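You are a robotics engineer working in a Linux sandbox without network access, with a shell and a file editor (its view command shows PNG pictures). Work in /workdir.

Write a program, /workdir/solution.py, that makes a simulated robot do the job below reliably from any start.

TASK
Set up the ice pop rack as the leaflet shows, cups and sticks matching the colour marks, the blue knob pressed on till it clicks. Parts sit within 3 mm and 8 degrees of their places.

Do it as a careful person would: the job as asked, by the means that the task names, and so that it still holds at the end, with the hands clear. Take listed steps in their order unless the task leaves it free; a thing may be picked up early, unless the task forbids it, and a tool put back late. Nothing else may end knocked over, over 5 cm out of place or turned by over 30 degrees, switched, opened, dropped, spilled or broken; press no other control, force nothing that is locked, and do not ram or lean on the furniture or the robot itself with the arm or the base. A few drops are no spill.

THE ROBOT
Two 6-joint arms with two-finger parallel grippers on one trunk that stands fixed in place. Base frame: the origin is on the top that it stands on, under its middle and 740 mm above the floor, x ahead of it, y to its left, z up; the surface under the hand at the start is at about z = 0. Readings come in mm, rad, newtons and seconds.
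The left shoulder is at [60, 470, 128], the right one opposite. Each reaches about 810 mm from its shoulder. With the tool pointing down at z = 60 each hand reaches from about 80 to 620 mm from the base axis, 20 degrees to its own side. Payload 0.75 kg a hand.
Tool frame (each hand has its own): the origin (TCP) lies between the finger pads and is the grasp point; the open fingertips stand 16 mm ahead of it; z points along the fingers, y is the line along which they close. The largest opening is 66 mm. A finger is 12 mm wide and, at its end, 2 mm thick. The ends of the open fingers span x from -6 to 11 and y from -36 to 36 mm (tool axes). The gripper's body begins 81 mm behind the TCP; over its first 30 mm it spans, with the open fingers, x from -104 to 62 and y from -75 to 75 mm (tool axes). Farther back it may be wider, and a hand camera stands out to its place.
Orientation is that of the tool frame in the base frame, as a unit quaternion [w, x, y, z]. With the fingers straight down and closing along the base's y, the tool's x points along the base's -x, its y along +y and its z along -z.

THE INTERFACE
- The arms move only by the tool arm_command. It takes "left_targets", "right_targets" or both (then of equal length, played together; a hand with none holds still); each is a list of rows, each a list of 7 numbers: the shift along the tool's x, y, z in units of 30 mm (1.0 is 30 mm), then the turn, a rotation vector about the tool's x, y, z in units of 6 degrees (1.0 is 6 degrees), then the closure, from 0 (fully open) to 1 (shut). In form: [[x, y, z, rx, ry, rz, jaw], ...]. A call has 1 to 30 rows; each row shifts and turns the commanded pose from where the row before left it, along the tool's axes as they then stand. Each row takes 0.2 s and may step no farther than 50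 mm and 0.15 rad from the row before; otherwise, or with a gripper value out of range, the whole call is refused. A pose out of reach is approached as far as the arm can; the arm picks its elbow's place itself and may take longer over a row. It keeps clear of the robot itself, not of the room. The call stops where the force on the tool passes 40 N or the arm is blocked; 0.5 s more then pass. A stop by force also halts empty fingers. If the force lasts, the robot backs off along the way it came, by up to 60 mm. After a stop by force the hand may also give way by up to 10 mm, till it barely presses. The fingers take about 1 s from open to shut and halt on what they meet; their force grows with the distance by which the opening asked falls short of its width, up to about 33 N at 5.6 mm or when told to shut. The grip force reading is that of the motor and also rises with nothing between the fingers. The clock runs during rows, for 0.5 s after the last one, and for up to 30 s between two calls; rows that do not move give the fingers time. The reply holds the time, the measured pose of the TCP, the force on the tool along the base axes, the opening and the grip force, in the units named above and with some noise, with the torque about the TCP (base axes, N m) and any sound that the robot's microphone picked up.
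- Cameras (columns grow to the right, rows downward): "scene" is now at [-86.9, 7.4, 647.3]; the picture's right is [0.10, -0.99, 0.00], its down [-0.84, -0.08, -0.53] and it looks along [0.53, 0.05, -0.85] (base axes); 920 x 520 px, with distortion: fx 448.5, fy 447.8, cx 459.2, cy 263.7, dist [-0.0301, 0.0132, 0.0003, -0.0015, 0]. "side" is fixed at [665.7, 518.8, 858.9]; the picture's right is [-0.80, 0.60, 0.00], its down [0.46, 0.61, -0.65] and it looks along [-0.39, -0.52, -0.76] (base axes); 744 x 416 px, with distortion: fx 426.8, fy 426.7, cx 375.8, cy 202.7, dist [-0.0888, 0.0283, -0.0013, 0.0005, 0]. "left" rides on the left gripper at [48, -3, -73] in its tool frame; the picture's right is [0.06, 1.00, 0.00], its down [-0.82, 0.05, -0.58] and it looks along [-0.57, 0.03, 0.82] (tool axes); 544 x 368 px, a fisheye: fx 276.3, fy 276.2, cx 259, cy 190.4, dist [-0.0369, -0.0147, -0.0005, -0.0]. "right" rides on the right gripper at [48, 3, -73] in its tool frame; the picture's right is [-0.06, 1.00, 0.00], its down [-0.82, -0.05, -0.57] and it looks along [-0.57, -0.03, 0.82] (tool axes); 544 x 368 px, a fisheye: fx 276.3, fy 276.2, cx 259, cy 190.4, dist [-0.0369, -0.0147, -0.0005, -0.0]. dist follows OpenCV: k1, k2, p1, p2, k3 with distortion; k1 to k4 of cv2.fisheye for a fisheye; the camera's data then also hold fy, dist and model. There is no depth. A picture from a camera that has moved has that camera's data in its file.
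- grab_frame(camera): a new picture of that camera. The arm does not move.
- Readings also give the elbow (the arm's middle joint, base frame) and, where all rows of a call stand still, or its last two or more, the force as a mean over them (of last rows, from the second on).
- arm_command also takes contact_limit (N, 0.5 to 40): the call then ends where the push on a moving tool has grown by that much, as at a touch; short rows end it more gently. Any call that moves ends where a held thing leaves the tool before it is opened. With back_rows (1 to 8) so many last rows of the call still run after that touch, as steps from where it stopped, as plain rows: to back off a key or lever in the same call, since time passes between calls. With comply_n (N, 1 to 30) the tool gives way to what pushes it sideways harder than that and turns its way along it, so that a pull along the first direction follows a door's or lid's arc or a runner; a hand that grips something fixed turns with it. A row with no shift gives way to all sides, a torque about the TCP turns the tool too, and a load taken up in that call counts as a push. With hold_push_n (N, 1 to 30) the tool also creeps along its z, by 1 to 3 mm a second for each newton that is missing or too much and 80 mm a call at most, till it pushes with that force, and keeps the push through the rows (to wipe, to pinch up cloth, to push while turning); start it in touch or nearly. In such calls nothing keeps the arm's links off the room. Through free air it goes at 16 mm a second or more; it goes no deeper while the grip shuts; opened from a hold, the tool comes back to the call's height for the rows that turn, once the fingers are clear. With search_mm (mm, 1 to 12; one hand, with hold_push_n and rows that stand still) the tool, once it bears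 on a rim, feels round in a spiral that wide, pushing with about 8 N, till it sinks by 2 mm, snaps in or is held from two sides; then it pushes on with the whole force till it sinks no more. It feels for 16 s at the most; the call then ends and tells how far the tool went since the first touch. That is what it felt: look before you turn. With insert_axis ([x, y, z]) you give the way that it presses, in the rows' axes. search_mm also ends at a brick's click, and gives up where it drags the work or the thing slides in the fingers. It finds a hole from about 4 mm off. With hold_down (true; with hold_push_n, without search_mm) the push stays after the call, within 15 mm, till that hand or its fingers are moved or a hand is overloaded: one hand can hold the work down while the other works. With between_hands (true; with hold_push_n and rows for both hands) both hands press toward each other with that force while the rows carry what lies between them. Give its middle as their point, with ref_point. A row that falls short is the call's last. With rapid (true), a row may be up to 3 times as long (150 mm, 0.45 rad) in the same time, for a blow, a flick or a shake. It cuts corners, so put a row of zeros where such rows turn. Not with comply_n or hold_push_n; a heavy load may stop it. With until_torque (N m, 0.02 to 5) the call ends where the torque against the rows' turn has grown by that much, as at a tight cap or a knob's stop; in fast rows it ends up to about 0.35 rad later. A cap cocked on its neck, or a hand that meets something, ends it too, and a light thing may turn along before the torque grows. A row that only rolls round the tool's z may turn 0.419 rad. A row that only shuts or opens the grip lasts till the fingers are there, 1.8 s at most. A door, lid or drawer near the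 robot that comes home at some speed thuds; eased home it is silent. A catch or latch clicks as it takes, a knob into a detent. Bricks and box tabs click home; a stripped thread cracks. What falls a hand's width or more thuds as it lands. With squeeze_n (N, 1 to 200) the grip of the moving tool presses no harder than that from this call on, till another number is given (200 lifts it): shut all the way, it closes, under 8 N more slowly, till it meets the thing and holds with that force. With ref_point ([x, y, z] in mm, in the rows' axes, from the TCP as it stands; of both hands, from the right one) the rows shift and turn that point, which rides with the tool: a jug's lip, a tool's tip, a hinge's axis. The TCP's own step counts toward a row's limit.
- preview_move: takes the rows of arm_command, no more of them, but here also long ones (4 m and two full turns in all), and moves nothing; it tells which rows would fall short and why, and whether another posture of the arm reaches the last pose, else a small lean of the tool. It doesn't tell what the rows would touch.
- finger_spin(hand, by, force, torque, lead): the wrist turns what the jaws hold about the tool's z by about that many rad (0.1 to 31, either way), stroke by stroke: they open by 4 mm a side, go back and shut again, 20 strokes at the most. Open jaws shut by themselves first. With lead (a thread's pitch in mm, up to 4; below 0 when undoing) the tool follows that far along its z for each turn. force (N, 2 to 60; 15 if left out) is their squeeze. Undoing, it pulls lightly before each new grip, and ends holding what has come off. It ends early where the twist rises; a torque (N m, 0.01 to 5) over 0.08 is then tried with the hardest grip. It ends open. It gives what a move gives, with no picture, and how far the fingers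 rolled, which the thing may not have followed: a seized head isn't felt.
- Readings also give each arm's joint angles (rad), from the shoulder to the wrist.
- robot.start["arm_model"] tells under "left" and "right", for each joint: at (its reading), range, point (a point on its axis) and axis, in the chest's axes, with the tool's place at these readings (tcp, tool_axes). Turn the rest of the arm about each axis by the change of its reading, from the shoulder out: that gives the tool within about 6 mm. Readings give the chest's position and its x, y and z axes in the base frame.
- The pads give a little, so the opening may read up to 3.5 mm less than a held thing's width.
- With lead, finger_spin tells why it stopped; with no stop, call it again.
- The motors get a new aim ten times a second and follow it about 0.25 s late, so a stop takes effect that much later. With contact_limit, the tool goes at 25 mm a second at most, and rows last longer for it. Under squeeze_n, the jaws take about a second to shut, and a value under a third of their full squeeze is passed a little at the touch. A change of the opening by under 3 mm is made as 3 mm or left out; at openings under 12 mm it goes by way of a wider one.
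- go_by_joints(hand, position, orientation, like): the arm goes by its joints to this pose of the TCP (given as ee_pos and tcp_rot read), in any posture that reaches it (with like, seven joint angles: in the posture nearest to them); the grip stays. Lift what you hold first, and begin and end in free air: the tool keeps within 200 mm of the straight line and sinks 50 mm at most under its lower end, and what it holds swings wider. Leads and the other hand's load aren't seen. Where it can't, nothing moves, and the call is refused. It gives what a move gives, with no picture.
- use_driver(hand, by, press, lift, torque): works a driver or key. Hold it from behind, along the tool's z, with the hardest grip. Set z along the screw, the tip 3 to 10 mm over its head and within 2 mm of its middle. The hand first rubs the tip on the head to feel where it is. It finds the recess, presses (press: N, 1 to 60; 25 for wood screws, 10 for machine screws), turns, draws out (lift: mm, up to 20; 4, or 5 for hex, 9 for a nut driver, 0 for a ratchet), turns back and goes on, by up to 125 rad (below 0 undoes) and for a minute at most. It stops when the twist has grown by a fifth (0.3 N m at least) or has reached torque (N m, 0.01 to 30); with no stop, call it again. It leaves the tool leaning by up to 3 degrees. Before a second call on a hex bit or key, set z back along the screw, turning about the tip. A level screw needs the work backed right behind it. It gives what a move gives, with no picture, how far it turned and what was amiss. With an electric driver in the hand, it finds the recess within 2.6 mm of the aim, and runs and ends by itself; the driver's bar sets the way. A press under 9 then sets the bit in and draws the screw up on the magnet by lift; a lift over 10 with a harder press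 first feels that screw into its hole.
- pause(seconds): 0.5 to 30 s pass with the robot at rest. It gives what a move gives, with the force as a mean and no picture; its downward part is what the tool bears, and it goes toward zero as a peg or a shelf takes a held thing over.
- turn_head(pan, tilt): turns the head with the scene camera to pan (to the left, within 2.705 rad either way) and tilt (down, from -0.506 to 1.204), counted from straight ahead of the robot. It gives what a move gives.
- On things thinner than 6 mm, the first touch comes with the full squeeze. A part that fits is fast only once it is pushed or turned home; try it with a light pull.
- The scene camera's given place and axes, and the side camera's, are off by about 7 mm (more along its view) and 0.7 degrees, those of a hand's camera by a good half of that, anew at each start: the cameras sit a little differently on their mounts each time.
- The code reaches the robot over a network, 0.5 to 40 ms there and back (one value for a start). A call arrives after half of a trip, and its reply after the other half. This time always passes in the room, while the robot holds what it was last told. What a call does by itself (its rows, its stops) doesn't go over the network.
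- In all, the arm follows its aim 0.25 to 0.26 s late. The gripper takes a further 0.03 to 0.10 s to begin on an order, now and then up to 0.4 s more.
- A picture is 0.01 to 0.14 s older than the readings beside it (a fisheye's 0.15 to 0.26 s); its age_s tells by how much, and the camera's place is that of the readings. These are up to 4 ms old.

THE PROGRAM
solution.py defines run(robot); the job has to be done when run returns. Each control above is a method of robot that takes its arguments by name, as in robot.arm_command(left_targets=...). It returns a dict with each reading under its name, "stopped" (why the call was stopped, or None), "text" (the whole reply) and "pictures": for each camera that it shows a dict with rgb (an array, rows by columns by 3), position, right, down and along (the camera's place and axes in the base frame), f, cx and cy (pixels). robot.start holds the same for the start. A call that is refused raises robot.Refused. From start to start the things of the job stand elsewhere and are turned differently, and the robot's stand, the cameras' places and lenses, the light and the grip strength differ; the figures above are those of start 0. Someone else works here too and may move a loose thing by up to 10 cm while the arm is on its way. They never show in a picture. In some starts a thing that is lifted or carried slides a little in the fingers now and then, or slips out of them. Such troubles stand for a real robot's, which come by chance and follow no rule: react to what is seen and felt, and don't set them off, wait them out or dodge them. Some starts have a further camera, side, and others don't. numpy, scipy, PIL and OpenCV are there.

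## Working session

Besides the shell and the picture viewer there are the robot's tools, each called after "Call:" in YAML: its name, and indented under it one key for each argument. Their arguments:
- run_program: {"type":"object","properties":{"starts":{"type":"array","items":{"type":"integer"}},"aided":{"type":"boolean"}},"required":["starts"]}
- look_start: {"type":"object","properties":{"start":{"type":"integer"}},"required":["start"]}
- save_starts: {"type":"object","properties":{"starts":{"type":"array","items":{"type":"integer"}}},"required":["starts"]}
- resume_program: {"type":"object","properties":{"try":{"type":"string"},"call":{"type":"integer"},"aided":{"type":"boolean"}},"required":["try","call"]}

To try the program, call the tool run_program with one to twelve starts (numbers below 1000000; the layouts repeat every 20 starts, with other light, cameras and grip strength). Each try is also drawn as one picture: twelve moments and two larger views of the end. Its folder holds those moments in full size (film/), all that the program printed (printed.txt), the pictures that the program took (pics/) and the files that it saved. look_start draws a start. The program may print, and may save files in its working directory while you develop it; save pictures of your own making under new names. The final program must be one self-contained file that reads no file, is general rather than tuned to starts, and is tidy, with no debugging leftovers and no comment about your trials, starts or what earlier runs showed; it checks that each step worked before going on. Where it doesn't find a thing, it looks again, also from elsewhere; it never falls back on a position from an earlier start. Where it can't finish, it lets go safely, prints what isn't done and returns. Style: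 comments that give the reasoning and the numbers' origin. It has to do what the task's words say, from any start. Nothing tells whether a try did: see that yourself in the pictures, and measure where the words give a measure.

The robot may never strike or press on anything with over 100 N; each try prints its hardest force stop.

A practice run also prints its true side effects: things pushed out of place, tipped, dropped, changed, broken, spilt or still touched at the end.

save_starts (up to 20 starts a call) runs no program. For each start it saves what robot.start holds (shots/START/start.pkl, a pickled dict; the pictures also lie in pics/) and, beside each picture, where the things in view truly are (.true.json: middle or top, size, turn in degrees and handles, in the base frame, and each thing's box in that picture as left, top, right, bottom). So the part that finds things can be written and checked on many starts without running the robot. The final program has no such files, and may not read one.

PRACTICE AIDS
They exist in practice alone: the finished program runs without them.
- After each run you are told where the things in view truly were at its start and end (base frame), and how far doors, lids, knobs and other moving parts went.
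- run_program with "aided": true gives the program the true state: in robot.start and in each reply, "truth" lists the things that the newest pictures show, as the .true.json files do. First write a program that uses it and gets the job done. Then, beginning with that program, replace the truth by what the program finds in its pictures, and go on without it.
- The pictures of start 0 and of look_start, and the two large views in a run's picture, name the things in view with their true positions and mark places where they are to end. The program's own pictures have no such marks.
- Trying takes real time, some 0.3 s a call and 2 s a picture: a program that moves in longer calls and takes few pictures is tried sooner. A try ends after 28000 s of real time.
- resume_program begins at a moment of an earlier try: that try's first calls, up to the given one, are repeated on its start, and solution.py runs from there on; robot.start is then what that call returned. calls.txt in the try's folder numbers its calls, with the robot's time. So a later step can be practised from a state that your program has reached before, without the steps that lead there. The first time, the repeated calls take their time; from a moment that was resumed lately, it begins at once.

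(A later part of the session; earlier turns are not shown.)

```bash
cd /workdir; wc -l src/*; ls runs | tail -20
```

```text
    13 src/00_head.py
    83 src/10_geometry.py
   124 src/20_shapes.py
    98 src/25_parts.py
   111 src/27_body.py
   154 src/30_view.py
   181 src/40_fit.py
   298 src/50_world.py
   217 src/60_arm.py
   267 src/70_plan.py
   552 src/80_job.py
  2098 total
019_start47
019_start51
019_start54
019_start56
019_start58
019_start59
020_start40
021_start40
022_start60
022_start63
022_start66
022_start68
022_start69
022_start70
022_start72
022_start73
022_start75
022_start76
022_start77
022_start78
```

```bash
cd /workdir; cat dev/all_views.sh; cat dev/build.py
```

```text
cd /workdir
A="22/60 22/63 22/66 22/68 22/69 22/70 22/72 22/73 22/75 22/76 22/77 22/78 16/20 16/21 16/23 16/24 16/26 16/29"; B="16/30 16/32 16/33 16/35 16/37 16/38 19/40 19/41 19/42 19/43 19/44 19/45 19/47 19/51 19/54 19/56 19/58 19/59"
dev/py t_views.py $A > /tmp/va.txt 2>&1 & dev/py t_views.py $B > /tmp/vb.txt 2>&1; wait; cat /tmp/va.txt /tmp/vb.txt | grep -v '^#' | cut -c1-150; cat /tmp/va.txt /tmp/vb.txt | grep -c '^#'
# python dev/build.py [final] [RUN:CALL] [extra.py]
import glob,sys,pickle
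s=''.join(open(f).read() for f in sorted(glob.glob('/workdir/src/*.py')))
if 'final' in sys.argv: s=''.join(l for l in s.splitlines(True) if not l.rstrip().endswith('#D'))
else:
    s+=open('/workdir/dev/hooks.py').read()
    for a in sys.argv[1:]:
        if ':' in a:
            from util import rundir;r,c=a.split(':');c=int(c);S=pickle.load(open(rundir(r)+'/states.pkl','rb'))
            if c not in S: sys.exit(f'states: {list(S)}')
            s+=f'\nRESUME={S[c]!r}\n'
        elif a.endswith('.py'): s+='\n'+open(a).read()
compile(s,'solution','exec');open('/workdir/solution.py','w').write(s);print(len(s.splitlines()),'lines')
```

```bash
cd /workdir; (bash dev/all_views.sh > /tmp/all_views.txt 2>&1 &) ; cat src/00_head.py src/10_geometry.py src/20_shapes.py src/25_parts.py
```

```text
"""Set up the ice pop rack."""
import collections
import contextlib
import functools
import itertools

import cv2
import numpy as np
from numpy.linalg import norm
from scipy.optimize import least_squares
from scipy.spatial import ConvexHull
from scipy.spatial.transform import Rotation

# ---------------------------------------------------------------- geometry
# Poses are 4 x 4 matrices, lengths mm, angles rad.

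DEG = np.pi / 180
UP = np.array([0.0, 0.0, 1.0])


def rot_x(a):
    c, s = np.cos(a), np.sin(a)
    return np.array([[1, 0, 0], [0, c, -s], [0, s, c]])


def rot_y(a):
    c, s = np.cos(a), np.sin(a)
    return np.array([[c, 0, s], [0, 1, 0], [-s, 0, c]])


def rot_z(a):
    c, s = np.cos(a), np.sin(a)
    return np.array([[c, -s, 0], [s, c, 0], [0, 0, 1]])


def pose(p=(0, 0, 0), R=None):
    T = np.eye(4)
    T[:3, 3] = p
    if R is not None:
        T[:3, :3] = R
    return T


def inv(T):
    return pose(-T[:3, :3].T @ T[:3, 3], T[:3, :3].T)


def apply(T, points):
    return np.asarray(points, float) @ T[:3, :3].T + T[:3, 3]


def shifted(T, by):
    return pose(T[:3, 3] + by, T[:3, :3])


def nudge(d):
    """The pose of a shift d[:3] with a rotation vector d[3:]."""
    return pose(d[:3], cv2.Rodrigues(np.array(d[3:6], float))[0])


def as_nudge(T):
    return np.r_[T[:3, 3], Rotation.from_matrix(T[:3, :3]).as_rotvec()]


def gap(A, B):
    """Distance and angle between two poses."""
    d = as_nudge(inv(A) @ B)
    return norm(d[:3]), norm(d[3:])


def between(A, B, share):
    return A @ nudge(share * as_nudge(inv(A) @ B))


def unit(v):
    v = np.asarray(v, float)
    return v / np.maximum(norm(v, axis=-1, keepdims=True), 1e-12)


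def wrap(a, period=2 * np.pi):
    return (a + period / 2) % period - period / 2


def heading(v):
    return np.arctan2(v[1], v[0])


def tilt(T):
    return np.arccos(np.clip(T[2, 2], -1, 1))


def leans(T):
    """Whether a part stands aslant, as it can only against something."""
    return 8 * DEG < tilt(T) < 40 * DEG


# ---------------------------------------------------------------- shapes

def box(x0, x1, y0, y1, z0, z1):
    return np.array(list(itertools.product((x0, x1), (y0, y1), (z0, z1))), float)


def taper(*levels):
    """Corners of stacked centred rectangles, each given as (z, size along x, size along y)."""
    return np.array([[i * a / 2, j * b / 2, z] for z, a, b in levels for i in (-1, 1) for j in (-1, 1)], float)


def turned(*levels, at=(0, 0), sides=32):
    """Corners of a turned body, each level given as (z, radius)."""
    a = np.arange(sides) * 2 * np.pi / sides
    return np.vstack([np.c_[at[0] + r * np.cos(a), at[1] + r * np.sin(a), np.full(sides, z)] for z, r in levels])


def rounded(corners, radius):
    """Corners of the convex body that reaches `radius` beyond the given one on all sides."""
    ball = turned(*[(radius * np.sin(a), radius * np.cos(a)) for a in np.arange(-90, 91, 30) * DEG], sides=12)
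    points = (corners[:, None] + ball).reshape(-1, 3).round(6)
    return points[ConvexHull(points).vertices]


def pierced_plate(width, length, z0, z1, holes):
    """Boxes that make up a plate with a row of holes, each given as (y, size along x, size along y)."""
    boxes, y0 = [], -length / 2
    for y, a, b in sorted(holes):
        boxes += [box(-width / 2, width / 2, y0, y - b / 2, z0, z1),
                  box(-width / 2, -a / 2, y - b / 2, y + b / 2, z0, z1),
                  box(a / 2, width / 2, y - b / 2, y + b / 2, z0, z1)]
        y0 = y + b / 2
    return boxes + [box(-width / 2, width / 2, y0, length / 2, z0, z1)]


class Shape:
    """A union of convex pieces, with points along its edges to be matched with pictures."""

    def __init__(self, pieces, spacing=4.0):
        self.pieces = pieces
        self.corners = np.vstack(pieces)
        hulls = [ConvexHull(p) for p in pieces]
        planes = [np.unique(h.equations.round(5), axis=0) for h in hulls]
        self.planes = np.vstack(planes)
        self.first = np.cumsum([0] + [len(p) for p in planes[:-1]])
        self.middle = (self.corners.min(0) + self.corners.max(0)) / 2
        self.half = self.corners.max(0) - self.middle
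        self.radius = norm(self.corners - self.middle, axis=1).max()
        rows = []
        for k, hull in enumerate(hulls):
            for f, neighbours in enumerate(hull.neighbors):
                for opposite, g in enumerate(neighbours):
                    n1, n2 = hull.equations[f, :3], hull.equations[g, :3]
                    if f < g and n1 @ n2 < 0.9999:
                        a, b = hull.points[np.delete(hull.simplices[f], opposite)]
                        count = max(1, round(norm(b - a) / spacing))
                        rows += [np.r_[a + (b - a) * (i + 0.5) / count, (b - a) / count, n1, n2, k]
                                 for i in range(count)]
        rows = np.array(rows)
        # An edge that touches another piece is only a seam of the model.
        others = self.piece_distances(rows[:, :3])
        others[np.arange(len(rows)), rows[:, 12].astype(int)] = np.inf
        self.piece_probes = [np.vstack([p, rows[rows[:, 12] == k][::3, :3]]) for k, p in enumerate(pieces)]
        self.rows = rows
        self.keep(others.min(1) > 0.02)
        self.probes = np.vstack([self.corners, self.points])

    def keep(self, chosen):
        self.rows = self.rows[chosen]
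        self.points, self.steps, self.face1, self.face2 = (self.rows[:, i:i + 3] for i in (0, 3, 6, 9))
        self.sharp = (self.face1 * self.face2).sum(1) < 0.5
        self.outward = self.face1 + self.face2

    def piece_distances(self, points):
        return np.maximum.reduceat(points @ self.planes[:, :3].T + self.planes[:, 3], self.first, axis=1)

    def distance(self, points):
        """A lower bound of each point's distance from the shape; negative inside."""
        return self.piece_distances(points).min(1)

    def ray_entry(self, eye, rays):
        """For each ray and piece, the multiple of the ray at which it enters; inf for a miss."""
        slope = rays @ self.planes[:, :3].T
        slope[np.abs(slope) < 1e-9] = 1e-9
        t = -(self.planes[:, :3] @ eye + self.planes[:, 3]) / slope
        enter = np.maximum.reduceat(np.where(slope < 0, t, 0), self.first, axis=1)
        leave = np.minimum.reduceat(np.where(slope > 0, t, np.inf), self.first, axis=1)
        return np.where(enter < leave, enter, np.inf)

    def hides(self, eye, points):
        rays = points - eye
        return self.ray_entry(eye, rays).min(1) < 1 - 0.6 / norm(rays, axis=1)

    def edges_seen_from(self, eye):
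        """Indices of the edge points that show from there, and which of them lie on an outline."""
        front1 = ((eye - self.points) * self.face1).sum(1) > 0
        front2 = ((eye - self.points) * self.face2).sum(1) > 0
        outline = front1 != front2
        index = np.flatnonzero(outline | (self.sharp & front1))
        index = index[~self.hides(eye, self.points[index] + 0.05 * self.outward[index])]
        return index, outline[index]


def lowest(bodies):
    return min(apply(T, shape.corners)[:, 2].min() for shape, T in bodies)


def clearance(bodies, others, enough=30.0):
    """The least distance between two lists of (shape, pose), up to `enough`; negative where they overlap.
    Convex pieces can only meet where an edge of one meets the other, so points along the edges tell."""
    least = enough
    middles = np.array([B[:3, :3] @ b.middle + B[:3, 3] for b, B in others]).reshape(-1, 3)
    radii = np.array([b.radius for b, _ in others])
    for a, A in bodies:
        for k in np.flatnonzero(norm(middles - apply(A, a.middle), axis=1) < radii + a.radius + least):
            b, B = others[k]
            for one, two, T in ((a, b, inv(B) @ A), (b, a, inv(A) @ B)):
                points = apply(T, one.probes)
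                points = points[(np.abs(points - two.middle) < two.half + max(least, 0)).all(1)]
                if len(points):
                    least = min(least, two.distance(points).min())
    return least


# ---------------------------------------------------------------- the things of the job
# All sizes were measured in close pictures. A thing's frame lies in the middle of its top, with z up,
# x across the rack (away from the robot) and y along it.

SLOTS = (108, 70, 32, -32, -70, -108)   # y of the rack's and the guide's slots, from the robot's left
DECK = 74.0                             # height of the rack's deck


class Kind:
    """A kind of thing. `shape` has the edges that pictures show, `hull` is the plainer body used for outlines
    and clearances. `lies` lists the ways it can come to rest as (turn from upright, how unlikely that is);
    `spins` is the number of turns about z that leave it the same."""

    def __init__(self, name, pieces, hull=None, lies=((np.eye(3), 0),), spins=2, spacing=3.0):
        self.name, self.lies, self.spins = name, lies, spins
        self.shape = Shape(pieces, spacing)
        self.hull = Shape(hull or pieces, 2 * spacing)

    def alike(self, T):
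        """All the poses in which the thing looks as it does in T."""
        return [T @ pose(R=rot_z(2 * np.pi * i / self.spins)) for i in range(self.spins)]

    def nearest(self, T, other):
        """T spun about its own z so as to match the other pose best."""
        turn = heading(T[:3, :3].T @ other[:3, 0])
        return T @ pose(R=rot_z(turn if self.spins > 2 else turn - wrap(turn, 2 * np.pi / self.spins)))

    def resting(self, R, xy, level=0.0):
        """The pose turned by R with the middle over xy and the lowest point on that level."""
        T = pose(R=R)
        return shifted(T, np.r_[xy - apply(T, self.hull.middle)[:2], level - apply(T, self.hull.corners)[:, 2].min()])


def rack_pieces(sides):
    return (pierced_plate(68.2, 291.6, -4.2, 0, [(y, 45.9, 26) for y in SLOTS])
            + [box(-44.2, 44.2, -169.1, 169.1, -DECK, 3 - DECK)]
            + [box(-33.4, 33.4, s * 142, s * 145.8, 3 - DECK, -4.2) for s in (-1, 1)]
            + [turned((0, 4), (top - 5, 4), (top, 2.2), at=(0, y), sides=sides)
               for y, top in ((0, 32), (134, 27.6), (-134, 27.6))]
            + [box(-34.7, -34.1, y - 14, y + 14, -14.2, 0) for y in SLOTS])


def rest_pieces(length, height, holes):
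    return (pierced_plate(64.5, length, -6, 0, holes)
            + [box(-37.5, 37.5, s * length / 2, s * (length / 2 - 10), -height, -6) for s in (-1, 1)])


CUP_BODY = taper((-12, 43, 23.5), (-74, 37, 17))
STICK_BLADE = taper((-28, 10.8, 3.3), (-79, 10.8, 3.3), (-84, 4.7, 1.5))
KNOB_CAP = turned((0, 10.8), (-0.6, 12.3), (-2.2, 13), (-9.2, 13), (-10.8, 12.3), (-11.4, 10.8), sides=24)
# A lying cup rests on its flange and foot at 83 degrees, a lying knob on its cap and stem at 72, or on its cap's rim.
CUP = Kind("cup", pierced_plate(52, 32, -12, 0, [(0, 39.5, 19)]) + [CUP_BODY],
           [box(-26, 26, -16, 16, -12, 0), CUP_BODY],
           [(np.eye(3), 0), (rot_x(83 * DEG), 1), (rot_y(83 * DEG), 1), (rot_x(np.pi), 2),
            (rot_x(25 * DEG), 2), (rot_y(25 * DEG), 2)], spacing=2.0)
STICK = Kind("stick", [rounded(box(-8.8, 8.8, -2.8, 2.8, -24.8, -3.2), 3.2), STICK_BLADE],
             [box(-12, 12, -6, 6, -28, 0), STICK_BLADE],
             [(rot_x(90 * DEG), 1), (rot_y(90 * DEG), 1.5), (rot_x(60 * DEG), 2.5), (rot_x(115 * DEG), 2.5)],
             spacing=1.5)
KNOB = Kind("knob", [KNOB_CAP, turned((-11.4, 8.4), (-26, 8.4), sides=24)],
            [turned((0, 13), (-11.4, 13), sides=12), turned((-11.4, 8.4), (-26, 8.4), sides=12)],
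            [(np.eye(3), 0), (rot_x(72 * DEG), 1), (rot_x(90 * DEG), 1.4), (rot_x(np.pi), 1)], spins=16, spacing=1.5)
GUIDE = Kind("guide", pierced_plate(56, 292, -8, 0, [(y, 12.3, 4.4) for y in SLOTS] + [(y, 9, 9) for y in (-134, 0, 134)]),
             [box(-28, 28, -146, 146, -8, 0)])
# On the rack the guide's sides can't be told from the deck's, white on white, so it is known by the rims of its holes.
GUIDE_HOLES = Shape(GUIDE.shape.pieces, 1.5)
GUIDE_HOLES.keep((np.abs(GUIDE_HOLES.points[:, 0]) < 10) & (GUIDE_HOLES.points[:, 2] > -0.1))
GUIDE_HOLES.outward[:, 2] = 0
RACK = Kind("rack", rack_pieces(32), rack_pieces(8), spins=1)
MARK = Kind("mark", [box(-35, -34.1, -14, 14, -14.2, 0)])
CUP_REST = Kind("cup rest", rest_pieces(188, 66, [(y, 47, 27) for y in (-62, 0, 62)]))
STICK_REST = Kind("stick rest", rest_pieces(168, 62, [(y, 12.3, 4.4) for y in (-52, 0, 52)]), rest_pieces(168, 62, []))
BATTENS = Kind("battens", [box(-12, 12, -83, 83, -14, 0)] + [box(-36, 36, s * 83, s * 95, -14, 0) for s in (-1, 1)])
# The leaflet is an A3 board that leans back by 30 degrees on a prop; its frame lies in the middle of its foot.
BOARD = [(x + d, y, z) for x, z in ((0, 0), (148, 257)) for y in (-210, 210) for d in (0, 0.5)]
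LEAFLET = Kind("leaflet", [np.array(BOARD)], [np.array(BOARD + [(200, -210, 0), (200, 210, 0)])], spins=1, spacing=8.0)

# The places that take a part upright: {holder: [(part, y, height of the part's top over the holder's)]}.
SOCKETS = {RACK: [(CUP, y, 12) for y in SLOTS] + [(GUIDE, 0, 20)],
           GUIDE: [(STICK, y, 28) for y in SLOTS] + [(KNOB, 0, 26)],
           CUP_REST: [(CUP, y, 12) for y in (-62, 0, 62)],
           STICK_REST: [(STICK, y, 28) for y in (-52, 0, 52)]}
# A stick can also jam partway into a slot, aslant. These are such poses, turned about the slot's middle, in the seat's frame.
JAMMED = [pose((0, 0, -32), rot_y(across * DEG) @ rot_x(along * DEG)) @ pose((0, 0, 32 + out))
          for out, leans in ((18, (-9, 9)), (32, (-9, 9)), (45, (-25, -12, 12, 25))) for across in leans for along in (-8, 8)]
# How a part goes in: from what height over its seat; how well it is lined up first, along and about the base axes;
# the play at its foot across and along the rack; the height that it is lowered to; and the height under which nothing
# can hold it up but the fingers. A part that is pressed on its seat may jump in the fingers, so it is let go just over it.
Entry = collections.namedtuple("Entry", "height tolerance play end enough")
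ENTRIES = {CUP: Entry(62, (1.2, 1.2, 3, 0.02, 0.02, 0.02), (4.4, 4.5), 2, 7),
           GUIDE: Entry(20, (0.7, 0.7, 2, 0.012, 0.03, 0.005), (2.3, 2.3), 1.5, 4.5),
           KNOB: Entry(12, (0.7, 0.7, 2, 0.03, 0.03, 0.2), (2.1, 2.1), 6, 10),
           STICK: Entry(56, (1, 0.4, 3, 0.03, 0.03, 0.03), (3.8, 1.4), 3, 8)}
# Leans of the hand in degrees, and what they cost there. From straight behind a part the hand camera sees neither
# a stick's tip nor a knob's stem, and a knob pressed from far aside tips over.
LEAN_COSTS = {STICK: ((-20, -10, 10, 35, 45), (6, 2, 0, 0, 4)), KNOB: ((-30, -10, 0, 25, 40), (9, 0.5, 0, 0, 7))}
```

```bash
cd /workdir; cat src/27_body.py src/30_view.py
```

```text
# ---------------------------------------------------------------- the robot's body
# An arm is worked with six angles: waist, shoulder, elbow, forearm roll, wrist pitch and wrist roll.
# Its lengths and limits are those of robot.start["arm_model"]; the outer sizes were measured in pictures.

SIDES = {"left": 1, "right": -1}
UPPER_ARM, FOREARM, HAND = np.array([60.0, 0.0, 300.0]), 300.0, 199.7
LOWEST = np.array([-2.9, -1.7, 0.3, -2.6, 0.25, -3.0])   # a little inside the stops, and off the straight
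HIGHEST = np.array([2.9, 1.17, 2.95, 2.6, 2.15, 3.0])    # elbow and wrist, where the arm loses a direction
WIDEST = 66.0
PAD = np.array([3.9, 0.0, 15.4])                         # the middle of the fingertips in the tool's frame


def shoulder(hand):
    return np.array([60.0, 470.0 * SIDES[hand], 128.0])


def links(hand, q):
    """Poses of the waist, the upper arm, the forearm and the tool."""
    waist = pose(shoulder(hand), rot_z(q[0]))
    upper = waist @ pose(R=rot_y(q[1]))
    fore = upper @ pose(UPPER_ARM, rot_y(q[2]) @ rot_z(q[3]))
    return waist, upper, fore, fore @ pose((0, 0, FOREARM), rot_y(q[4]) @ rot_z(q[5])) @ pose((0, 0, HAND))


def tool_at(hand, q):
    return links(hand, q)[3]


def joints_for(hand, T):
    """The elbow-up angles that put the tool at T; out of reach, the elbow comes out straight."""
    wrist = T[:3, 3] - HAND * T[:3, 2] - shoulder(hand)
    length, bend = norm(UPPER_ARM), np.arctan2(UPPER_ARM[0], UPPER_ARM[2])
    elbow = np.arccos(np.clip((wrist @ wrist - length ** 2 - FOREARM ** 2) / (2 * length * FOREARM), -1, 1))
    lean = np.arctan2(norm(wrist[:2]), wrist[2]) - np.arctan2(FOREARM * np.sin(elbow), length + FOREARM * np.cos(elbow))
    M = (rot_z(heading(wrist)) @ rot_y(lean + elbow)).T @ T[:3, :3]
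    return np.array([heading(wrist), lean - bend, elbow + bend,
                     np.arctan2(M[1, 2], M[0, 2]), np.arccos(np.clip(M[2, 2], -1, 1)), np.arctan2(M[2, 1], -M[2, 0])])


def joints_read(hand, reading):
    turn = Rotation.from_quat(np.roll(reading[hand + "_tcp_rot"], -1))
    return joints_for(hand, pose(reading[hand + "_ee_pos"], turn.as_matrix()))


def swung(hand, q, by):
    """The angles that lift the tool by about so much with the shoulder alone."""
    return q - [0, by / max(norm((tool_at(hand, q)[:3, 3] - shoulder(hand))[:2]), 250), 0, 0, 0, 0]


def leeway(q):
    """The angle left to the nearest joint limit."""
    return min((q - LOWEST).min(), (HIGHEST - q).min())


def finger(side, opening=0.0, pad=0.0):
    """A finger in the tool's frame. The fingers toe in: their tips meet first."""
    levels = ((15.4 + pad, (-1.1 - pad, 8.9 + pad), (-pad, 1.4 + pad)),
              (-40.0, (-21.2 - pad, 19.5 + pad), (5.5 - pad, 26.7 + pad)))
    return np.array([(x, side * (y + opening / 2), z) for z, xs, ys in levels for x in xs for y in ys])


def finger_root(side, opening):
    levels = ((-38, (-22, 21), (4.5, 28)), (-50, (-27, 33), (5, 33)), (-72, (-30, 35), (7, 40)))
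    return np.array([(x, side * (y + opening / 2), z) for z, xs, ys in levels for x in xs for y in ys])


@functools.cache
def fingers(opening, pad=0.0):
    return Shape([finger(s, opening, pad) for s in (-1, 1)] + [finger_root(s, opening) for s in (-1, 1)], 5)


def finger_blade(side):
    """A shut finger with only those edges that the real one has."""
    shape = Shape([finger(side)], 3)
    shape.keep(shape.points[:, 2] > -38)
    return shape


FINGER_BLADES = {s: finger_blade(s) for s in (-1, 1)}
# The rail, the motor and wrist, the unused camera on its bracket, and the hand camera; each 4 mm too big.
PALM = Shape([box(-36, 29, -79, 79, -115, -72), box(-42, 42, -44, 44, -235, -111),
              box(-108, -30, -26, 26, -135, -74), box(25, 66, -12, 12, -100, -62)], 12)
WAIST_BODY = Shape([box(-45, 45, -62, 62, -50, 40)], 20)
UPPER_BODY = Shape([box(-28, 28, -45, 45, 0, 270), box(-28, 90, -45, 45, 255, 335)], 20)
FOREARM_BODY = Shape([box(-30, 30, -45, 45, -25, 325)], 20)
# The arms' feet with their supply boxes, and the head's pole, which leans back.
STAND = Shape([p for y in (-470, 470) for p in (turned((0, 112), (22, 112), at=(60, y), sides=8),
                                               turned((22, 78), (85, 66), at=(60, y), sides=8),
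                                               box(-170, -20, y - 60, y + 60, 0, 65))]
              + [turned((0, 54), (25, 54), (70, 40), sides=12),
                 np.vstack([box(-28, 28, -24, 24, 50, 51), box(-135, -100, -18, 18, 500, 501)])], 12)


def camera_mount(hand):
    """The hand camera's nominal pose in the tool's frame, as the task gives it."""
    s = SIDES[hand]
    return pose([47.8, -2.85 * s, -73.3], Rotation.from_euler("xyz", [-35.05, 0, 90 - 3.45 * s], degrees=True).as_matrix())


def arm_bodies(hand, q, opening):
    """The arm as (shape, pose) pairs, from the fingers inward."""
    waist, upper, fore, tool = links(hand, q)
    return [(fingers(round(opening)), tool), (PALM, tool), (FOREARM_BODY, fore), (UPPER_BODY, upper), (WAIST_BODY, waist)]


def arm_clearance(bodies, others, enough):
    """The clearance of an arm's hand, forearm and load; the rest never comes near anything but its own hand,
    which the robot keeps up to 15 mm off it."""
    return min(clearance(bodies[:3] + bodies[5:], others, enough), clearance(bodies[1:2], bodies[3:5], enough + 15) - 15)


# ---------------------------------------------------------------- pictures

# Colours as log(red / green), log(blue / green) and brightness, sampled from white-balanced pictures.
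# Each runs from deep in the shade to nearly white, where it glints or burns out.
COLOURS = {"table": [(-0.28, -0.22, 5), (-0.46, -0.08, 70), (-0.44, -0.05, 210), (-0.38, -0.02, 255)],
           "pale": [(-0.1, -0.07, 55), (-0.14, -0.1, 145), (-0.15, -0.05, 230), (-0.13, -0.02, 245)],
           "wood": [(-0.16, -0.41, 40), (0.04, -0.47, 65), (0.1, -0.43, 200), (0.03, -0.32, 215), (-0.01, -0.31, 250)],
           "red": [(1.23, -0.1, 40), (0.49, -0.09, 95), (0.81, -0.15, 175), (0.15, -0.02, 240), (0.47, -0.06, 245)],
           "yellow": [(0.27, -1.06, 30), (0.18, -1.64, 90), (0.01, -0.78, 110), (0.04, -1.21, 215), (-0.26, -0.3, 235),
                      (-0.14, -0.66, 245), (0, -0.94, 245), (-0.22, -0.27, 255)],
           "green": [(-1, -0.96, 30), (-0.45, -0.88, 30), (-0.41, -0.41, 50), (-0.54, -0.46, 55), (-0.82, -0.69, 75),
                     (-0.69, -0.53, 140), (-0.53, -0.38, 220), (-0.48, -0.3, 255)],
           "blue": [(-0.35, 0.26, 50), (-0.52, 0.39, 120), (-0.38, 0.29, 215), (-0.43, 0.27, 250)]}
POP_COLOURS = ("red", "yellow", "green")
USUAL_CAST = np.float32([1.2, 1, 1])   # of the lamps and cameras, in red, green and blue


def colour_cell(red, blue, brightness):
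    """A colour's place on a grid of 128 x 128 x 16. Brightness counts most at its ends, where it changes the hue."""
    return red / 0.04 + 64, blue / 0.04 + 64, np.interp(brightness, (0, 70, 210, 255), (0, 5, 8.75, 15))


def colour_tables():
    """Each colour's share of a pixel, for each cell of that grid; the nearest sample takes the most."""
    grid = np.stack(np.indices((128, 128, 16)), -1)
    near = np.array([np.exp(-0.8 * np.min([norm(grid - colour_cell(*s), axis=-1) for s in samples], 0))
                     for samples in COLOURS.values()])
    return dict(zip(COLOURS, (near / near.sum(0)).astype(np.float32)))


COLOUR_TABLES = colour_tables()


class View:
    """One picture, its lens, and the pose of its camera (x right, y down, z ahead).
    `covers` lists the robot's own bodies, which may hide things."""

    def __init__(self, picture, covers=()):
        self.picture, self.covers = picture, list(covers)
        self.rgb = np.ascontiguousarray(picture["rgb"])
        self.height, self.width = self.rgb.shape[:2]
        self.focal = np.array([picture["f"], picture.get("fy", picture["f"])], float)
        self.centre = np.array([picture["cx"], picture["cy"]], float)
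        self.dist = np.array(picture.get("dist", np.zeros(5)), float)
        self.fisheye = picture.get("model") == "fisheye"
        axes = np.column_stack([picture[k] for k in ("right", "down", "along")])
        self.T = pose(picture["position"], Rotation.from_matrix(axes).as_matrix())
        self.tone = cv2.GaussianBlur(self.rgb.astype(np.float32), (0, 0), 0.6)
        v, u = np.indices((self.height, self.width))
        # A fisheye's picture is black from 285 pixels off its centre on.
        self.clear = np.hypot(u - self.centre[0], v - self.centre[1]) < (278 if self.fisheye else np.inf)
        # The blue-green table fills much of each picture and serves as the white balance.
        r, g, b = cv2.split(self.tone + 2)
        cast = USUAL_CAST
        for _ in range(2):
            red, blue = r / g / cast[0], b / g / cast[2]
            self.table = (red < 0.75) & (red > 0.45) & (blue > 0.82) & (blue < 1.18) & (g > 40)
            if (white := self.table & (g < 240)).mean() > 0.03:
                cast = np.float32([np.median((r / g)[white]) / 0.62, 1, np.median((b / g)[white]) / 0.95])
        # A channel that is burnt out reads the same under any cast.
        cast = cast + (USUAL_CAST - cast) * np.clip((self.tone - 235) / 15, 0, 1)
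        r, g, b = cv2.split(np.log(self.tone / cast + 6))
        self.cells = tuple(np.clip(c + 0.5, 0, 127).astype(np.uint8) for c in colour_cell(r - g, b - g, self.tone.max(2)))
        self.paints = {}

    def robot(self):
        return grown(self.silhouette(self.covers), 1)

    def ground(self):
        """For every fourth pixel, the point at the table's level that it looks at."""
        pixels = np.stack(np.meshgrid(np.arange(1.5, self.width, 4), np.arange(1.5, self.height, 4)), -1)
        return self.on_level(pixels, 0).reshape(*pixels.shape[:2], 3)

    def paint(self, colour):
        """How much each pixel has of a colour, from 0 to 1."""
        if colour not in self.paints:
            light = np.clip(self.tone.max(2) / 35 - 1.3, 0, 1)   # the robot is grey too, but dark
            share = 1 - light if colour == "dark" else COLOUR_TABLES[colour][self.cells]
            self.paints[colour] = share * self.clear * (light if colour == "pale" else 1)
        return self.paints[colour]

    def lens(self, points):
        """Pixels of points in the camera's frame."""
        x, y, z = np.moveaxis(points, -1, 0)
        k = self.dist
        if self.fisheye:
            r = np.hypot(x, y) + 1e-9
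            a = np.minimum(np.arctan2(r, z), 1.5)
            s = a * a
            scale = a * (1 + s * (k[0] + s * (k[1] + s * (k[2] + s * k[3])))) / r
            flat = [x * scale, y * scale]
        else:
            x, y = x / np.maximum(z, 1e-3), y / np.maximum(z, 1e-3)
            s = np.minimum(x * x + y * y, 4)
            scale = 1 + s * (k[0] + s * (k[1] + s * k[4]))
            flat = [x * scale + 2 * k[2] * x * y + k[3] * (s + 2 * x * x),
                    y * scale + 2 * k[3] * x * y + k[2] * (s + 2 * y * y)]
        return np.stack(flat, -1) * self.focal + self.centre

    def pixels(self, points):
        return self.lens(apply(inv(self.T), points))

    def rays(self, pixels):
        """Unit directions in the base frame."""
        flat = (np.asarray(pixels, float).reshape(-1, 2) - self.centre) / self.focal
        k = self.dist
        if self.fisheye:
            r = a = norm(flat, axis=1) + 1e-9
            for _ in range(8):
                s = a * a
                a = r / (1 + s * (k[0] + s * (k[1] + s * (k[2] + s * k[3]))))
            own = np.c_[flat * (np.sin(a) / r)[:, None], np.cos(a)]
        else:
            own = unit(np.c_[cv2.undistortPoints(flat[:, None], np.eye(3), k)[:, 0], np.ones(len(flat))])
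        return own @ self.T[:3, :3].T

    def on_level(self, pixels, z):
        rays = self.rays(pixels)
        return self.T[:3, 3] + rays * ((z - self.T[2, 3]) / np.minimum(rays[:, 2:], -1e-3))

    def scale(self, point):
        """Pixels to a mm at a point."""
        own = apply(inv(self.T), point)
        return self.focal[0] / max(norm(own) if self.fisheye else own[2], 20)

    def silhouette(self, bodies):
        """A mask of the pixels that a list of (shape, pose) takes up."""
        mask = np.zeros((self.height, self.width), np.uint8)
        for shape, T in bodies:
            for points in shape.piece_probes:
                own = apply(inv(self.T) @ T, points)
                own = own[own[:, 2] > 0.3 * norm(own, axis=1)]
                if len(own) > 2:
                    cv2.fillConvexPoly(mask, cv2.convexHull((self.lens(own) * 4).astype(np.int32)), 1, shift=2)
        return mask

    def shows(self, pixels, margin=2):
        u, v = np.moveaxis(pixels, -1, 0)
        inside = (u > margin) & (v > margin) & (u < self.width - 1 - margin) & (v < self.height - 1 - margin)
        return inside & self.clear[v.round().astype(int) * inside, u.round().astype(int) * inside]


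def grown(mask, pixels):
    return cv2.dilate(mask.astype(np.uint8), np.ones((2 * pixels + 1,) * 2, np.uint8)) > 0


def sample(image, pixels):
    """Bilinear values of an image at an (n, m, 2) array of pixels."""
    pixels = pixels.astype(np.float32)
    return cv2.remap(image, pixels[..., 0], pixels[..., 1], cv2.INTER_LINEAR, borderMode=cv2.BORDER_REPLICATE)
```

```bash
cd /workdir; cat src/40_fit.py
```

```text
# ---------------------------------------------------------------- fitting shapes to pictures

# A shape as a picture should show it: `seen` and the poses in `covers` are in the camera's frame.
Sight = collections.namedtuple("Sight", "view shape seen covers colour")


def sight(view, shape, T, covers=(), colour=None, camera=None):
    """A sight from poses in the base frame. The covers stay put in the picture if another camera pose is tried."""
    back = inv(view.T)
    return Sight(view, shape, (back if camera is None else inv(camera)) @ T, [(s, back @ C) for s, C in covers], colour)


class Edges:
    """The edge points of a shape that a picture should show, and the picture's edges within `reach` pixels of each."""

    def __init__(self, sight, reach):
        view, shape, seen, covers, colour = sight
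        index, outline = shape.edges_seen_from(inv(seen)[:3, 3])
        there = apply(seen, shape.points[index])
        keep = view.shows(view.lens(there), 4) & (there[:, 2] > 5)
        for other, T in covers:
            if keep.any():
                keep[keep] = ~other.hides(inv(T)[:3, 3], apply(inv(T), there[keep]))
        index, outline, there = index[keep], outline[keep], there[keep]
        self.view, self.points, self.outline = view, shape.points[index], outline
        self.start = view.lens(there)
        run = view.lens(there + shape.steps[index] @ seen[:3, :3].T) - self.start
        outward = view.lens(there + 0.1 * shape.outward[index] @ seen[:3, :3].T) - self.start
        along = unit(run)
        self.normal = along[:, ::-1] * [1, -1]
        self.normal *= np.where((self.normal * outward).sum(1) < 0, -1, 1)[:, None]
        # An edge's error is alike over a dozen pixels, so that many make one measurement.
        self.worth = np.minimum(norm(run, axis=1) / 12, 1)
        steps = np.arange(-reach - 2, reach + 2.1, 0.5)
        self.peak = self.offset = np.zeros((0, len(steps) - 8))
        if not len(index):
            return
        lines = self.start[:, None] + steps[:, None] * self.normal[:, None]
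        profile = sum(sample(view.tone, lines + s * along[:, None]) for s in (-1.5, 0, 1.5)) / 3
        strength = norm(profile[:, 4:-2] - profile[:, 2:-4], axis=2)
        before, here, after = strength[:, :-2], strength[:, 1:-1], strength[:, 2:]
        is_peak = (here >= before) & (here > after) & view.shows(lines[:, 4:-4])
        self.offset = steps[4:-4] + is_peak * 0.25 * (after - before) / np.maximum(2 * here - before - after, 1e-6)
        # Grain and texture give slopes of 1 to 4 grey levels a pixel, the more the brighter it is.
        faint = 2.5 + 0.025 * norm(profile[:, 4:-4], axis=2)
        self.peak = is_peak * here ** 2 / (here ** 2 + faint ** 2)
        if shape is GUIDE_HOLES:
            # Far holes are two pixels wide. That it gets darker into a hole keeps its two rims apart.
            self.peak *= (profile[:, 5:-3] - profile[:, 3:-5]).sum(2) < 0
        elif colour:
            # An outline lies where the colour ends. Colours wash out at grazing angles, so the rest still counts a little.
            share = sample(view.paint(colour), lines)
            inside, outside = share[:, :-8], share[:, 8:]
            self.peak *= 0.25 + 0.75 * np.where(outline[:, None], inside * (1 - 0.6 * outside), np.maximum(inside, outside))

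    def moved(self, seen):
        return ((self.view.lens(apply(seen, self.points)) - self.start) * self.normal).sum(1)

    def choose(self, seen, spread):
        """For each point the likeliest picture edge, and how well it agrees (0 to 1)."""
        miss = self.offset - self.moved(seen)[:, None]
        belief = self.peak * np.exp(-0.5 * (miss / spread) ** 2)
        best = np.arange(len(miss)), belief.argmax(1)
        return self.offset[best], belief[best]

    def share(self, seen):
        return self.choose(seen, 1.0)[1] @ self.worth / (self.worth.sum() + 0.5)


Fit = collections.namedtuple("Fit", "x spread shares")


def fit(sights, spread, reaches=(8, 3), start=None):
    """Adjust numbers x till the edges of sights(x) lie on the pictures' edges. x is held to zero with the
    covariance or standard deviations `spread`. Gives x, its covariance and each sight's share of found edges."""
    spread = np.array(spread, float)
    prior = np.linalg.inv(spread) if spread.ndim == 2 else np.diag(spread ** -2.0)
    x = np.zeros(len(prior)) if start is None else np.array(start, float)
    for reach in reaches:
        sets = [Edges(s, reach) for s in sights(x)]

        def moved(x):
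            return np.concatenate([e.moved(s.seen) for e, s in zip(sets, sights(x))])

        J = np.column_stack([moved(x + d) / 1e-4 for d in 1e-4 * np.eye(len(x))])
        worth = np.concatenate([e.worth for e in sets]) / 0.5 ** 2   # an edge is good to half a pixel
        for blur in np.geomspace(reach / 2, max(reach / 6, 0.8), 5):
            goal, belief = (np.concatenate(c) for c in zip(*[e.choose(s.seen, blur) for e, s in zip(sets, sights(x))]))
            weighted = J.T * worth * belief
            information = weighted @ J + prior
            x += np.linalg.solve(information, weighted @ (goal - moved(x)) - prior @ x)
    return Fit(x, np.linalg.inv(information), [e.share(s.seen) for e, s in zip(sets, sights(x))])


def search_and_fit(sights, spread, draws=2500, tries=4):
    """Like fit, for a start that may be far off: draw x by chance, and fit the draws that meet most edges."""
    spread = np.array(spread, float)
    rng = np.random.default_rng(0)
    xs = rng.multivariate_normal(np.zeros(len(spread)), spread if spread.ndim == 2 else np.diag(spread ** 2), draws)
    xs *= rng.uniform(0.3, 1.3, (draws, 1))
    score, zero = np.zeros(draws), np.zeros(len(spread))
    nearby = [sights(d) for d in 1e-4 * np.eye(len(spread))]
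    for k, s in enumerate(sights(zero)):
        e = Edges(s, 1)
        some = rng.permutation(len(e.points))[:150]
        if len(some):
            there = apply(s.seen, e.points[some])
            J = np.array([apply(other[k].seen, e.points[some]) - there for other in nearby]) / 1e-4
            pixels = s.view.lens(there + np.tensordot(xs, J, 1))
            soft = cv2.GaussianBlur(s.view.tone, (0, 0), 1.5)
            slope = norm(sample(soft, pixels + e.normal[some]) - sample(soft, pixels - e.normal[some]), axis=2)
            met = slope / (slope + 8)
            if s.colour:
                met *= 0.3 + sample(s.view.paint(s.colour), pixels - 3 * e.normal[some])
            score += met @ e.worth[some] * len(e.points) / len(some)
    starts = [zero, *xs[np.argsort(-score)[:tries]]]
    return max((fit(sights, spread, (10, 5, 3), x) for x in starts), key=lambda f: sum(f.shares))


def varied(T, d, about):
    """T shifted by d[:3] and turned by d[3:] round its own point `about`, both in the axes that T is given in."""
    centre = apply(T, about)
    return pose(centre) @ nudge(d) @ pose(-centre) @ T


# How a shape meets a colour. In pixels: `whole` is its area, `shown` the part that is not hidden, and `gain` the
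# colour that it takes in less what it lacks or leaves just outside. `quality` (up to 1) leaves out the blurred border.
Match = collections.namedtuple("Match", "whole shown gain quality")


class Patch:
    """A square of a picture on a grid of up to 81 x 81 rays: where a colour shows, and how far off the known
    things are. Pixels that are not `free` belong to another thing of that colour and tell nothing."""

    def __init__(self, view, colour, free, centre, half, covers):
        self.view, self.eye = view, view.T[:3, 3]
        self.step = max(1.0, half / 40)
        self.size = 2 * int(half / self.step) + 1
        self.corner = centre - self.step * (self.size // 2)
        pixels = self.corner + self.step * np.stack(np.meshgrid(*2 * [np.arange(self.size)]), -1)
        self.counts = view.shows(pixels) & (sample(free.astype(np.float32), pixels) > 0.5)
        self.paint = sample(view.paint(colour), pixels) * self.counts
        self.rays = view.rays(pixels)
        self.depth = np.full((self.size, self.size), np.inf)
        for shape, T in covers:
            self.depth = np.minimum(self.depth, self.depths(shape, T))

    def depths(self, shape, T):
        to_middle = apply(T, shape.middle) - self.eye
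        near = norm(np.cross(self.rays, to_middle), axis=1) < shape.radius
        depths = np.full(len(self.rays), np.inf)
        if near.any():
            depths[near] = shape.ray_entry(apply(inv(T), self.eye), self.rays[near] @ T[:3, :3]).min(1)
        return depths.reshape(self.size, self.size)

    def match(self, shape, T):
        depths = self.depths(shape, T)
        shown = (depths < self.depth + 2) & self.counts
        whole = np.isfinite(depths)
        gain = (2 * self.paint[shown] - 1).sum() - self.paint[grown(shown, 2) & ~whole].sum()
        core = shown & ~grown(~whole | (depths > self.depth + 2), 1)
        rim = grown(shown, 3) & ~grown(whole, 1) & self.counts
        quality = self.paint[core].sum() / (core.sum() + 1) - self.paint[rim].sum() / (rim.sum() + 1)
        return Match(*self.step ** 2 * np.array([whole.sum(), shown.sum(), gain]), quality)

    def slide(self, shape, T, reach):
        """Shift the shape on its level, by up to `reach` pixels, to where its outline takes in most colour.
        Gives the gain in pixels and the pose."""
        middle = apply(T, shape.middle)
        corners = ((self.view.pixels(apply(T, shape.corners)) - self.corner) / self.step * 4).astype(np.int32)
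        outline = np.zeros((self.size, self.size), np.float32)
        for piece in np.split(corners, np.cumsum([len(p) for p in shape.pieces[:-1]])):
            cv2.fillConvexPoly(outline, cv2.convexHull(piece), 1, shift=2)
        value = self.paint - (1 - self.paint) * self.counts * (self.depth > norm(middle - self.eye))
        n = max(1, int(reach / self.step))
        gain = cv2.matchTemplate(np.pad(value.astype(np.float32), n), outline, cv2.TM_CCORR)
        by = np.array(cv2.minMaxLoc(gain)[3]) - n
        there = self.view.on_level(self.view.pixels(middle) + by * self.step, middle[2])[0]
        return gain.max() * self.step ** 2, shifted(T, there - middle)
```

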